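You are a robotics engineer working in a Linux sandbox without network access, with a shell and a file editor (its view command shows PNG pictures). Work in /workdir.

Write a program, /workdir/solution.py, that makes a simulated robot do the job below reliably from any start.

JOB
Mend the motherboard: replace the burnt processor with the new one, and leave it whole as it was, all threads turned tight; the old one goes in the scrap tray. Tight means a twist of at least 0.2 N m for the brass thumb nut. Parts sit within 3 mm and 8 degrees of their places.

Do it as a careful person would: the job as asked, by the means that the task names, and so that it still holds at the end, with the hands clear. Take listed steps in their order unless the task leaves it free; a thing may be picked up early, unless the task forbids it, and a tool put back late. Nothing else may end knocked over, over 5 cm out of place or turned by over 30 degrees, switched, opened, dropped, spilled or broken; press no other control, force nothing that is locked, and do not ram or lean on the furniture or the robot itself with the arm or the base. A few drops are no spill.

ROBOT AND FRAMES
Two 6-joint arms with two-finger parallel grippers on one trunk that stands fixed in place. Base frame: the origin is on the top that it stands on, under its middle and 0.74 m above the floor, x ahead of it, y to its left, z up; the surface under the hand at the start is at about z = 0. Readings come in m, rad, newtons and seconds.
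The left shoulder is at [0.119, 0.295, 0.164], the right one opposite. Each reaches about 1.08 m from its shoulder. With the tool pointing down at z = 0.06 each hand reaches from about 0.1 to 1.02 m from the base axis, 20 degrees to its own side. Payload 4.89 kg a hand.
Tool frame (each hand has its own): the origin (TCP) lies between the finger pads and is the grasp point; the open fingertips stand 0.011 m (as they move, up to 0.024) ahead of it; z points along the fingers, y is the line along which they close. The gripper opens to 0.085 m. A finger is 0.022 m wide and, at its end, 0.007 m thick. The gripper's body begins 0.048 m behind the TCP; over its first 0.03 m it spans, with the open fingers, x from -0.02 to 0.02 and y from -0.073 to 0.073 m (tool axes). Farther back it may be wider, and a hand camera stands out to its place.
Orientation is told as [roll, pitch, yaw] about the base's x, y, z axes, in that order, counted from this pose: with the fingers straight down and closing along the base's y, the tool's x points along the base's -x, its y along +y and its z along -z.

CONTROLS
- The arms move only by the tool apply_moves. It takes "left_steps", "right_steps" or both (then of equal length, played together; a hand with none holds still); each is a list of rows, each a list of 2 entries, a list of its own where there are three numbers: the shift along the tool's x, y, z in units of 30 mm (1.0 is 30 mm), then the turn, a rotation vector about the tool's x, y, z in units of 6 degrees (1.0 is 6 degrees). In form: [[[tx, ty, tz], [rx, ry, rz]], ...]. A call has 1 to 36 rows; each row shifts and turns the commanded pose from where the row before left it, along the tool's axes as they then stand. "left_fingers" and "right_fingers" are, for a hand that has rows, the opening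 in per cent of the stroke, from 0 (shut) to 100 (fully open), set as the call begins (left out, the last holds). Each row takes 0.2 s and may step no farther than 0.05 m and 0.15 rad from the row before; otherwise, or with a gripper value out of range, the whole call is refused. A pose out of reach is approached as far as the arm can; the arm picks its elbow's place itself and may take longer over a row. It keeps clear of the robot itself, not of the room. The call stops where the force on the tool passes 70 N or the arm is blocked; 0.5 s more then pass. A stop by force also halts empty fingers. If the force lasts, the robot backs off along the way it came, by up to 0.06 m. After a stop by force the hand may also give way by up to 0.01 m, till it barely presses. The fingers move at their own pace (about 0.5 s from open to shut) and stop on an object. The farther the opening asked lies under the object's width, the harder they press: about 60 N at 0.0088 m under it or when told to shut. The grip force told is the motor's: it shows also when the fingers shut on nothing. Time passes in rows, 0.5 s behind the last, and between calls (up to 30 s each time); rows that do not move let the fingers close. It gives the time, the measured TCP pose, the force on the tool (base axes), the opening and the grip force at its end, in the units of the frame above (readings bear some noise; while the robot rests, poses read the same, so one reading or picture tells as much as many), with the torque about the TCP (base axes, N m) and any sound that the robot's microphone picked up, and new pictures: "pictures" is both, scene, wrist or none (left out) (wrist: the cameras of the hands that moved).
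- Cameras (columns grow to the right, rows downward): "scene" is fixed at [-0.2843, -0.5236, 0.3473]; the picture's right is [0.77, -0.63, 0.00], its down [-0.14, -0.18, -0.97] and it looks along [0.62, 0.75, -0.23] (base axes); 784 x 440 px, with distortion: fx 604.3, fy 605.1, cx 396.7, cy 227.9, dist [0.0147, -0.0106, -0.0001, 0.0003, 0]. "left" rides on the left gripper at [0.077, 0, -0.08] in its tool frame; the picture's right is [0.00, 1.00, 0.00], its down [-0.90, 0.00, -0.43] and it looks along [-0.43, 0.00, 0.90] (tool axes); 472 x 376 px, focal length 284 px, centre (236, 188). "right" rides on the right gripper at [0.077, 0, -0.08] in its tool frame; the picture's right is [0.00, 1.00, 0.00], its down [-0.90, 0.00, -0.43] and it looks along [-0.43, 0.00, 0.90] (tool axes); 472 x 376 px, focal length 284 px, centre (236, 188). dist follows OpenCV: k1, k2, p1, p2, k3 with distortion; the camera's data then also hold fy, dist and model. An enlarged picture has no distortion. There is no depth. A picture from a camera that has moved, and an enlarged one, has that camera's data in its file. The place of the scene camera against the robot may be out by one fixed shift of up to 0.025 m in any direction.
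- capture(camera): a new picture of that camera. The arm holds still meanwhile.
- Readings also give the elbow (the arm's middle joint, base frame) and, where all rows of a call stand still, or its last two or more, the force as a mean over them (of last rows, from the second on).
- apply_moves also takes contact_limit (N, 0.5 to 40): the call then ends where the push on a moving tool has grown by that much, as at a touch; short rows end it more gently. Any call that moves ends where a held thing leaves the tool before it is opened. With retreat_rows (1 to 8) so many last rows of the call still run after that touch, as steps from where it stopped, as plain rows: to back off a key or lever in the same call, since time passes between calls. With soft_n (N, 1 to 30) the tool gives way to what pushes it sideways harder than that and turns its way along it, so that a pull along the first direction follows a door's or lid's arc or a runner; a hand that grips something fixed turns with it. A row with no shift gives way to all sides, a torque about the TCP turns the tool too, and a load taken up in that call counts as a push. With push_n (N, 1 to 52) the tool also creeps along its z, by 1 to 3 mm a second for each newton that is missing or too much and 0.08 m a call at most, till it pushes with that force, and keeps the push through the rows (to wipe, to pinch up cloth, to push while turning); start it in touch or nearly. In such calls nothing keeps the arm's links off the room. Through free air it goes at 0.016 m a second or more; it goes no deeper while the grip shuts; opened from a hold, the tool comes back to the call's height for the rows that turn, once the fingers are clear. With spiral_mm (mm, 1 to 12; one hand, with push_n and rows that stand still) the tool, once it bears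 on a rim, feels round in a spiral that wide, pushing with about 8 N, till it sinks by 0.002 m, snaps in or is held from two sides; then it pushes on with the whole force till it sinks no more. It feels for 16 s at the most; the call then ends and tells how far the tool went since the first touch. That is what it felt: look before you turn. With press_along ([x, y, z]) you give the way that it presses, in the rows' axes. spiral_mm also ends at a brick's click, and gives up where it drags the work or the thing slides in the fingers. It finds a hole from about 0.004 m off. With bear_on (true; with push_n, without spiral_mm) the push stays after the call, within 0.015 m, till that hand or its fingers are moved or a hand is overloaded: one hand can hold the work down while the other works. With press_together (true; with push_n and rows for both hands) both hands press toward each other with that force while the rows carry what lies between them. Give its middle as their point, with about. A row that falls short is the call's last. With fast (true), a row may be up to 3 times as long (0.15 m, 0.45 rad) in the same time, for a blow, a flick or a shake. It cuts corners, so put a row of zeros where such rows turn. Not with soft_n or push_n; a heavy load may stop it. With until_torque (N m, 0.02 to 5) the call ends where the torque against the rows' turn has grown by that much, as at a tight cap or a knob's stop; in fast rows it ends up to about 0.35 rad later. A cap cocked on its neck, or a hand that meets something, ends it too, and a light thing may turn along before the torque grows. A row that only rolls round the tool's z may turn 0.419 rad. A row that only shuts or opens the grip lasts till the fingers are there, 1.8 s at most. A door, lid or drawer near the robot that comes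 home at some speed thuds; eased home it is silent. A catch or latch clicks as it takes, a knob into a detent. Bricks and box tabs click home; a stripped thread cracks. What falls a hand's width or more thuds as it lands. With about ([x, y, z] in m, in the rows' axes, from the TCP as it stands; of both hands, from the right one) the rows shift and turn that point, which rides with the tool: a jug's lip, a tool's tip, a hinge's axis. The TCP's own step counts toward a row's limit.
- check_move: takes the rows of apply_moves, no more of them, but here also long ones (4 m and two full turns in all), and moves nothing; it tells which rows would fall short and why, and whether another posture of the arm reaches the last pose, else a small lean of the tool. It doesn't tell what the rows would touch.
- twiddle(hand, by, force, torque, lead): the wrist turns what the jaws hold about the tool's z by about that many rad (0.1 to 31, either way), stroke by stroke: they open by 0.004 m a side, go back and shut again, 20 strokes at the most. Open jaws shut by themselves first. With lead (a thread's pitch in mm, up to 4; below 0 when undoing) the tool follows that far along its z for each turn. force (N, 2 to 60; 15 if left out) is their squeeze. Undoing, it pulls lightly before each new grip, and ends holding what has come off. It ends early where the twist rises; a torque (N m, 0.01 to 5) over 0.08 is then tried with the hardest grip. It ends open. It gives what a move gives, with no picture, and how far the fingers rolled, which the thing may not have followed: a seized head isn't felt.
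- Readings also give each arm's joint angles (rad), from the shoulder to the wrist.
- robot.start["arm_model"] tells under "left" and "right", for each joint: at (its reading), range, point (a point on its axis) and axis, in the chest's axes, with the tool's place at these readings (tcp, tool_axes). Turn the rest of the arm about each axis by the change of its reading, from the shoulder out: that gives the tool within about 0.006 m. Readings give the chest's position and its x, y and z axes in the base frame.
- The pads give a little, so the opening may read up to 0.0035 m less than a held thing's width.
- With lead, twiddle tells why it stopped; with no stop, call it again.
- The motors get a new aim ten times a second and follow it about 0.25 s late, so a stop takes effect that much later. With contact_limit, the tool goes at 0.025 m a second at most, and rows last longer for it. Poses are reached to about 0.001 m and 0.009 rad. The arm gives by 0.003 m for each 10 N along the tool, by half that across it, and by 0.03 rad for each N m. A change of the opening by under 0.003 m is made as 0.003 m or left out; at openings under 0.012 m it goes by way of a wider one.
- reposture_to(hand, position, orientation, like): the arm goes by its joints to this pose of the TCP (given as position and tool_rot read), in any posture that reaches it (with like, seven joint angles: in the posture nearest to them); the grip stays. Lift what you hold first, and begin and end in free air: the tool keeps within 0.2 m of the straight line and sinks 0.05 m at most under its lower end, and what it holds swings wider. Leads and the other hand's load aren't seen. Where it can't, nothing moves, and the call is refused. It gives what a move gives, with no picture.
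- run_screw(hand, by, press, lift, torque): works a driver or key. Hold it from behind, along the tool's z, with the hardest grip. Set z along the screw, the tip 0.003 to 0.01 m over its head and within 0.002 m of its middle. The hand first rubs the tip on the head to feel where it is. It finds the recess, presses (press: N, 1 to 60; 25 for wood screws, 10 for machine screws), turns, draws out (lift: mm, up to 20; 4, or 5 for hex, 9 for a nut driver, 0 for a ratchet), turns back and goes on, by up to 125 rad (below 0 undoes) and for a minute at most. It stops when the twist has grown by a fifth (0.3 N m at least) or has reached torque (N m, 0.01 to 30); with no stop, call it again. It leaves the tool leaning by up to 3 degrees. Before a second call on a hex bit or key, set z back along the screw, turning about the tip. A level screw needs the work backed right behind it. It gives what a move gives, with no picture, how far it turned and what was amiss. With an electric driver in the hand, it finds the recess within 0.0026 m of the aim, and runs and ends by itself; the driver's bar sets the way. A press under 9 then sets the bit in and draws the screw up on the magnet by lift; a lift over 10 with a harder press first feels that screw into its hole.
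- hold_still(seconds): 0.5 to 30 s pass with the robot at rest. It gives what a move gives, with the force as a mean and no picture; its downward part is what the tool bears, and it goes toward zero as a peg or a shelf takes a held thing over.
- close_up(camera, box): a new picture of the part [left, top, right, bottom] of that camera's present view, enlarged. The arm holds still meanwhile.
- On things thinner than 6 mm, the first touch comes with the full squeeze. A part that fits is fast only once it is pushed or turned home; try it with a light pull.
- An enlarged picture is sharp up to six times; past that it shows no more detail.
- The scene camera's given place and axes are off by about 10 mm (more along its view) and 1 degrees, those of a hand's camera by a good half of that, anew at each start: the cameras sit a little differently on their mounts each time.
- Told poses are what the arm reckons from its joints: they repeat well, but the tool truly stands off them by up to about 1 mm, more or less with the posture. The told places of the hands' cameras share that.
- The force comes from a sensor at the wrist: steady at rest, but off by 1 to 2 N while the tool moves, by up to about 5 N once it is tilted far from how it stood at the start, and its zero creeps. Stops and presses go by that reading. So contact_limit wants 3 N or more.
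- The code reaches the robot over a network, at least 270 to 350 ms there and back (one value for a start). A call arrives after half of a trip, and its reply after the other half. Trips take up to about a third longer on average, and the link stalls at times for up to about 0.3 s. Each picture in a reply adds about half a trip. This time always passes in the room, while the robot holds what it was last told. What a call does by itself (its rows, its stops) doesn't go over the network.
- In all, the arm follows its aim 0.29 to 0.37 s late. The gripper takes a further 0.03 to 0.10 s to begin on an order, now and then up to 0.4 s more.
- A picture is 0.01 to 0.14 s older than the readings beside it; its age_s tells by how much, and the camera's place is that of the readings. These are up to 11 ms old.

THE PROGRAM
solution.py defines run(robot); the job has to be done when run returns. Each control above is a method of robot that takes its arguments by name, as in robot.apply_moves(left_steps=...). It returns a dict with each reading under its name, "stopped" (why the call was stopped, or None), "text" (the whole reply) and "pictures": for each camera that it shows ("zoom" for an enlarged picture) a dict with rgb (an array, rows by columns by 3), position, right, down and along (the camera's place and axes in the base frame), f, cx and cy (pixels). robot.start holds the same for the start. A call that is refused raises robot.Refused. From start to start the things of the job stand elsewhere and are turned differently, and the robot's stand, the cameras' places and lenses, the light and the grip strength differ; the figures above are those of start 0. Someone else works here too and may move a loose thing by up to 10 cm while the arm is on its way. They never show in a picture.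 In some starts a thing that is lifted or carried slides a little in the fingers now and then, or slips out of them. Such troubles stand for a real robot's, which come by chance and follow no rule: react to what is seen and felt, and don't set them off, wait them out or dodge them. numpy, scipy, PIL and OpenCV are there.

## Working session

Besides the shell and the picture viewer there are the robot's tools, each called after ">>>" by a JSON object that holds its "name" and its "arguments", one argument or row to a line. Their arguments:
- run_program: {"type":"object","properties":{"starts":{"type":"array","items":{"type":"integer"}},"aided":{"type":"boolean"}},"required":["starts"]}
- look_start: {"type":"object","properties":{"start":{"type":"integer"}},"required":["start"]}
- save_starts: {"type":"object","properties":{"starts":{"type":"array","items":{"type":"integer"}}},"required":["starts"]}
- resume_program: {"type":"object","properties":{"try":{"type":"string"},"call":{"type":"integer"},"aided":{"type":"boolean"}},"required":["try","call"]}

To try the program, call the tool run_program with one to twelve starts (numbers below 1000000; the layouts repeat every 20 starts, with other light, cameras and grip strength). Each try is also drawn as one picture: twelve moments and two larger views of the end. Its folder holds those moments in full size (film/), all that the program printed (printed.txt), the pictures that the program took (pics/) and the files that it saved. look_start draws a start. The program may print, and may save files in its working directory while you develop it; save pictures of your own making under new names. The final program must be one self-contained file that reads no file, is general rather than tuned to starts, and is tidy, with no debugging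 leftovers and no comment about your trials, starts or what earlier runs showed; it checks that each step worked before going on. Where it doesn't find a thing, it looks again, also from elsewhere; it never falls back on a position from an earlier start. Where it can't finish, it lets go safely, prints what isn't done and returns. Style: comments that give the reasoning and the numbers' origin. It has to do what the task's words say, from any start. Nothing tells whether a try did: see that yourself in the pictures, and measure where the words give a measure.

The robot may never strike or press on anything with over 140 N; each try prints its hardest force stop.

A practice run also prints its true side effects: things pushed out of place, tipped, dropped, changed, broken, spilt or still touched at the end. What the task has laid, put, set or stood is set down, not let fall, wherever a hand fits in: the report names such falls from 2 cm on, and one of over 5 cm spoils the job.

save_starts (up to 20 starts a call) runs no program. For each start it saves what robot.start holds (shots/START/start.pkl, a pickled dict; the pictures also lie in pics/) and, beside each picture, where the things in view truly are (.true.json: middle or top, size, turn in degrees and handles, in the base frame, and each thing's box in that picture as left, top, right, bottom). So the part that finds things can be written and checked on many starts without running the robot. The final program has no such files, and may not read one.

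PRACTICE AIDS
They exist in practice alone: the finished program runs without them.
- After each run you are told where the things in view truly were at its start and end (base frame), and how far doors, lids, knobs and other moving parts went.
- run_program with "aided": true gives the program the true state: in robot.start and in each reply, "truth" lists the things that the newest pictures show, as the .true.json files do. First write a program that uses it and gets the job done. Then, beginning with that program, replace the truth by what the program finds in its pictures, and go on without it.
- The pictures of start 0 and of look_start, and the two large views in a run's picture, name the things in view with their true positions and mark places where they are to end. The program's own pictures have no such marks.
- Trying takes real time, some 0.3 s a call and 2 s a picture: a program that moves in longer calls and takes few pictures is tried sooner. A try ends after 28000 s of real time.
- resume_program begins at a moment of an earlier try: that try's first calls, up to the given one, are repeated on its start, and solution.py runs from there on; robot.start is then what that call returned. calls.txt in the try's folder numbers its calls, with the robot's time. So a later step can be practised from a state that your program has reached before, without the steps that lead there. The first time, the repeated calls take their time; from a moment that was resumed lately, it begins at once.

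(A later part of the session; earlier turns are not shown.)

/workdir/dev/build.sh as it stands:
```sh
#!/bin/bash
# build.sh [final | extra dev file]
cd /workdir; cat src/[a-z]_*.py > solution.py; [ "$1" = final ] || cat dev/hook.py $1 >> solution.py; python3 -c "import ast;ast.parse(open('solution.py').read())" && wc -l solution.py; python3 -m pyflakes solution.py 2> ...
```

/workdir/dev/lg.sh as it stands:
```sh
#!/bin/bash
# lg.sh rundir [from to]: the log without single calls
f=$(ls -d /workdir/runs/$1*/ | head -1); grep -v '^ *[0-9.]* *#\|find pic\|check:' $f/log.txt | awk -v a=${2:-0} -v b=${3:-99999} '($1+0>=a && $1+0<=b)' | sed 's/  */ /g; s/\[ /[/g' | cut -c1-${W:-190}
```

```bash
cd /workdir && echo "[('035_start220',368,1),('035_start203',380,1),('035_start234',383,1),('035_start295',463,1)]" > dev/cases.txt && for c in 220:368 203:380 234:383 295:463; do s=${c%:*}; n=${c#*:}; echo == $s; grep " #$n " runs/035_start$s/log.txt | cut -c1-200; sed -n "$((n-1)),$((n+2))p" runs/035_start$s/calls.txt | cut -c1-200; done; head -5 runs/035_start220/calls.txt | cut -c1-200; dev/build.sh dev/auto.py; cat dev/restore.py
```

```text
== 220
 643.5    #368 apply 3  [164.3 149.6 124.9] [ 0.6  0.2 89.5] F [0.6, -0.7, -0.5] Mz -0.02 gap 46.4 0.1 
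367 641.9 s apply_moves
368 643.5 s apply_moves
369 643.8 s check_move
370 644.2 s check_move
== 203
 682.9    #380 apply 3  [ 269.5 -267.2  113.7] [ -0.2 -12.7 -68.6] F [-0.2, 0.4, 0.3] Mz 0.0 gap 46.4 0.0 
379 681.3 s apply_moves
380 682.9 s apply_moves
381 683.2 s check_move
382 683.6 s check_move
== 234
 714.4    #383 apply 3  [127.8 -23.7 178.4] [-0.2  0.1 97.6] F [-0.5, -0.6, -0.6] Mz 0.0 gap 45.6 0.0 
382 712.8 s apply_moves
383 714.4 s apply_moves
384 714.8 s check_move
385 715.1 s check_move
== 295
 903.8    #463 apply 3  [116.3 -13.4  98.6] [  0.1   0.  110.7] F [-1.3, -1.0, 0.9] Mz 0.0 gap 45.5 0.1 
462 902.2 s apply_moves
463 903.8 s apply_moves
464 904.0 s check_move
465 904.4 s check_move
1 1.2 s apply_moves
2 4.0 s apply_moves
3 5.4 s apply_moves
4 8.9 s apply_moves
5 9.3 s capture
2180 solution.py
import glob as _glob, json as _json
def _restore(robot, run, frames):
    """a Job as it stood in that run: calibration and bench map from its pictures"""
    d = '/workdir/runs/%s/' % run; k = int(run.split('start')[1]) % 20; _J['start'] = k
    first = _pk.load(open('/workdir/shots/%d/start.pkl' % k, 'rb'))
    now = robot.start; robot.start = first; job = Job(robot); job.hand.read(now)
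    cal = np.load(d + 'cal.npz'); job.eye.mount_error, job.board.frame, job.eye.bench_chroma = cal['e'], cal['b'], cal['c']
    files = sorted((f for f in _glob.glob(d + 'pics/*right.png') if '/000_' not in f), key=lambda f: int(f.split('/')[-1].split('_')[0]))[:12]
    for f in files:
        c = _json.load(open(f.replace('.png', '.json'))); c['rgb'] = cv2.imread(f)[..., ::-1]
        v = View(c, np.eye(4), OPEN, cal['e'], cal['c']); v.tool = v.told @ inv(job.eye.mount); job.bench.add(v)
    for p in job.parts: p.seat = p.frame = job.board.frame @ p.in_board
    for name, (x, y, z, yaw) in frames.items():
        th = job.nuts[int(name[-1])] if name.startswith('nut') else getattr(job, name)
        th.frame = shift(x * MM, y * MM, z * MM) @ turn(z=yaw * DEG)
    job.bench.finish((job.board, job.tray, job.pad))
    return job
```

>>> {"name": "resume_program", "arguments": {
  "try": "runs/035_start220",
  "call": 368,
  "aided": true
}}

```text
start 220: the program ran to its end; ended at 808 s after 82 calls; force stops 0; side effects: none; picture: runs/036_start220/film.png
truly, at the start (base frame, m): new processor middle [0.105, -0.071, 0.019], turned -55.0 degrees; heat sink middle [0.165, 0.15, 0.044], turned -90.0 degrees; clamp bar middle [0.165, 0.15, 0.06], turned -90.0 degrees; brass thumb nut middle [0.165, 0.2, 0.073], turned -90.0 degrees; brass thumb nut middle [0.165, 0.1, 0.073], turned -90.0 degrees; cooling fan middle [0.165, 0.15, 0.083], turned -90.0 degrees; cooler leaflet middle [0.414, 0.262, 0.133], turned -86.0 degrees
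truly, at the end (base frame, m): new processor middle [0.105, -0.071, 0.019], turned -55.0 degrees; heat sink middle [0.41, -0.199, 0.013], turned -90.0 degrees; clamp bar middle [0.29, -0.26, 0.005], turned -133.0 degrees; brass thumb nut middle [0.49, -0.081, 0.008], turned 45.0 degrees; brass thumb nut middle [0.22, -0.01, 0.008], turned 35.0 degrees; cooling fan middle [0.38, -0.08, 0.015], turned -90.0 degrees; burnt processor middle [0.25, -0.12, 0.007], turned 0.0 degrees; scrap tray inside top [0.25, -0.12, 0.004], turned -90.0 degrees; scrap tray middle [0.25, -0.12, 0.013], turned -90.0 degrees; pink pad middle [0.105, -0.071, 0.008], turned -55.0 degrees; cooler leaflet middle [0.414, 0.262, 0.133], turned -86.0 degrees
651 Looking for the burnt processor.
717 The burnt processor has slipped out of the fingers.
727 Looking for the burnt processor.
803 steps done
```

>>> {"name": "resume_program", "arguments": {
  "try": "runs/035_start203",
  "call": 380,
  "aided": true
}}

```text
start 203: the program ran to its end; ended at 880 s after 107 calls; force stops 0; side effects: none; picture: runs/037_start203/film.png
truly, at the start (base frame, m): new processor middle [0.068, -0.111, 0.019], turned -93.0 degrees; heat sink middle [0.165, 0.05, 0.044], turned -90.0 degrees; clamp bar middle [0.165, 0.05, 0.06], turned -90.0 degrees; brass thumb nut middle [0.165, 0.1, 0.073], turned -90.0 degrees; brass thumb nut middle [0.165, 0.0, 0.073], turned -90.0 degrees; cooling fan middle [0.165, 0.05, 0.083], turned -90.0 degrees; scrap tray inside top [0.25, -0.22, 0.004], turned -90.0 degrees; cooler leaflet middle [0.506, -0.055, 0.133], turned -100.0 degrees
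truly, at the end (base frame, m): new processor middle [0.165, 0.05, 0.029], turned -90.0 degrees; heat sink middle [0.46, -0.401, 0.013], turned -90.0 degrees; clamp bar middle [0.34, -0.369, 0.005], turned -53.0 degrees; brass thumb nut middle [0.26, -0.101, 0.008], turned -137.0 degrees; brass thumb nut middle [0.17, -0.101, 0.008], turned 71.0 degrees; cooling fan middle [0.25, 0.23, 0.015], turned -90.0 degrees; burnt processor middle [0.245, -0.202, 0.007], turned -180.0 degrees; scrap tray inside top [0.249, -0.219, 0.004], turned -90.0 degrees; pink pad middle [0.068, -0.111, 0.008], turned -93.0 degrees; scrap tray middle [0.249, -0.219, 0.013], turned -90.0 degrees; cooler leaflet middle [0.506, -0.055, 0.133], turned -100.0 degrees
0 Looking for the new processor.
737 Looking for the new processor.
798 Looking for the new processor.
875 steps done
```

>>> {"name": "resume_program", "arguments": {
  "try": "runs/035_start234",
  "call": 383,
  "aided": true
}}

```text
start 234: the program ran to its end; ended at 1125 s after 215 calls; force stops 0; side effects: none; picture: runs/038_start234/film.png
truly, at the start (base frame, m): new processor middle [0.035, -0.174, 0.019], turned -67.0 degrees; heat sink middle [0.165, 0.05, 0.044], turned -90.0 degrees; clamp bar middle [0.165, 0.05, 0.06], turned -90.0 degrees; brass thumb nut middle [0.165, 0.1, 0.073], turned -90.0 degrees; brass thumb nut middle [0.165, 0.0, 0.073], turned -90.0 degrees; cooling fan middle [0.165, 0.05, 0.083], turned -90.0 degrees; scrap tray inside top [0.25, -0.22, 0.004], turned -90.0 degrees; cooler leaflet middle [0.484, 0.078, 0.133], turned -78.0 degrees
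truly, at the end (base frame, m): 
0 Looking for the new processor.
779 Looking for the new processor.
841 Looking for the new processor.
899 The new processor has slipped out of the fingers.
901 Looking for the new processor.
976 Looking for the new processor.
1040 Looking for the new processor.
1120 steps done
```

>>> {"name": "resume_program", "arguments": {
  "try": "runs/035_start295",
  "call": 463,
  "aided": true
}}

```text
start 295: the program ran to its end; ended at 1097 s after 106 calls; force stops 0; side effects: none; picture: runs/039_start295/film.png
truly, at the start (base frame, m): new processor middle [0.119, -0.067, 0.019], turned -64.0 degrees; heat sink middle [0.165, 0.15, 0.044], turned -90.0 degrees; clamp bar middle [0.165, 0.15, 0.06], turned -90.0 degrees; brass thumb nut middle [0.165, 0.2, 0.073], turned -90.0 degrees; brass thumb nut middle [0.165, 0.1, 0.073], turned -90.0 degrees; cooling fan middle [0.165, 0.15, 0.083], turned -90.0 degrees; scrap tray inside top [0.25, -0.12, 0.004], turned -90.0 degrees; cooler leaflet middle [0.497, 0.076, 0.133], turned -106.0 degrees
truly, at the end (base frame, m): new processor middle [0.165, 0.15, 0.029], turned -90.0 degrees; clamp bar middle [0.51, -0.28, 0.005], turned -90.0 degrees; brass thumb nut middle [0.191, -0.001, 0.008], turned 67.0 degrees; cooling fan middle [0.29, -0.261, 0.015], turned -90.0 degrees; burnt processor middle [0.25, -0.119, 0.007], turned -180.0 degrees; scrap tray inside top [0.25, -0.12, 0.004], turned -90.0 degrees; pink pad middle [0.119, -0.068, 0.008], turned -63.0 degrees; cooler leaflet middle [0.497, 0.076, 0.133], turned -106.0 degrees; scrap tray middle [0.25, -0.12, 0.013], turned -90.0 degrees
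0 Looking for the new processor.
968 Looking for the new processor.
1014 The new processor has slipped out of the fingers.
1015 Looking for the new processor.
1093 steps done
```

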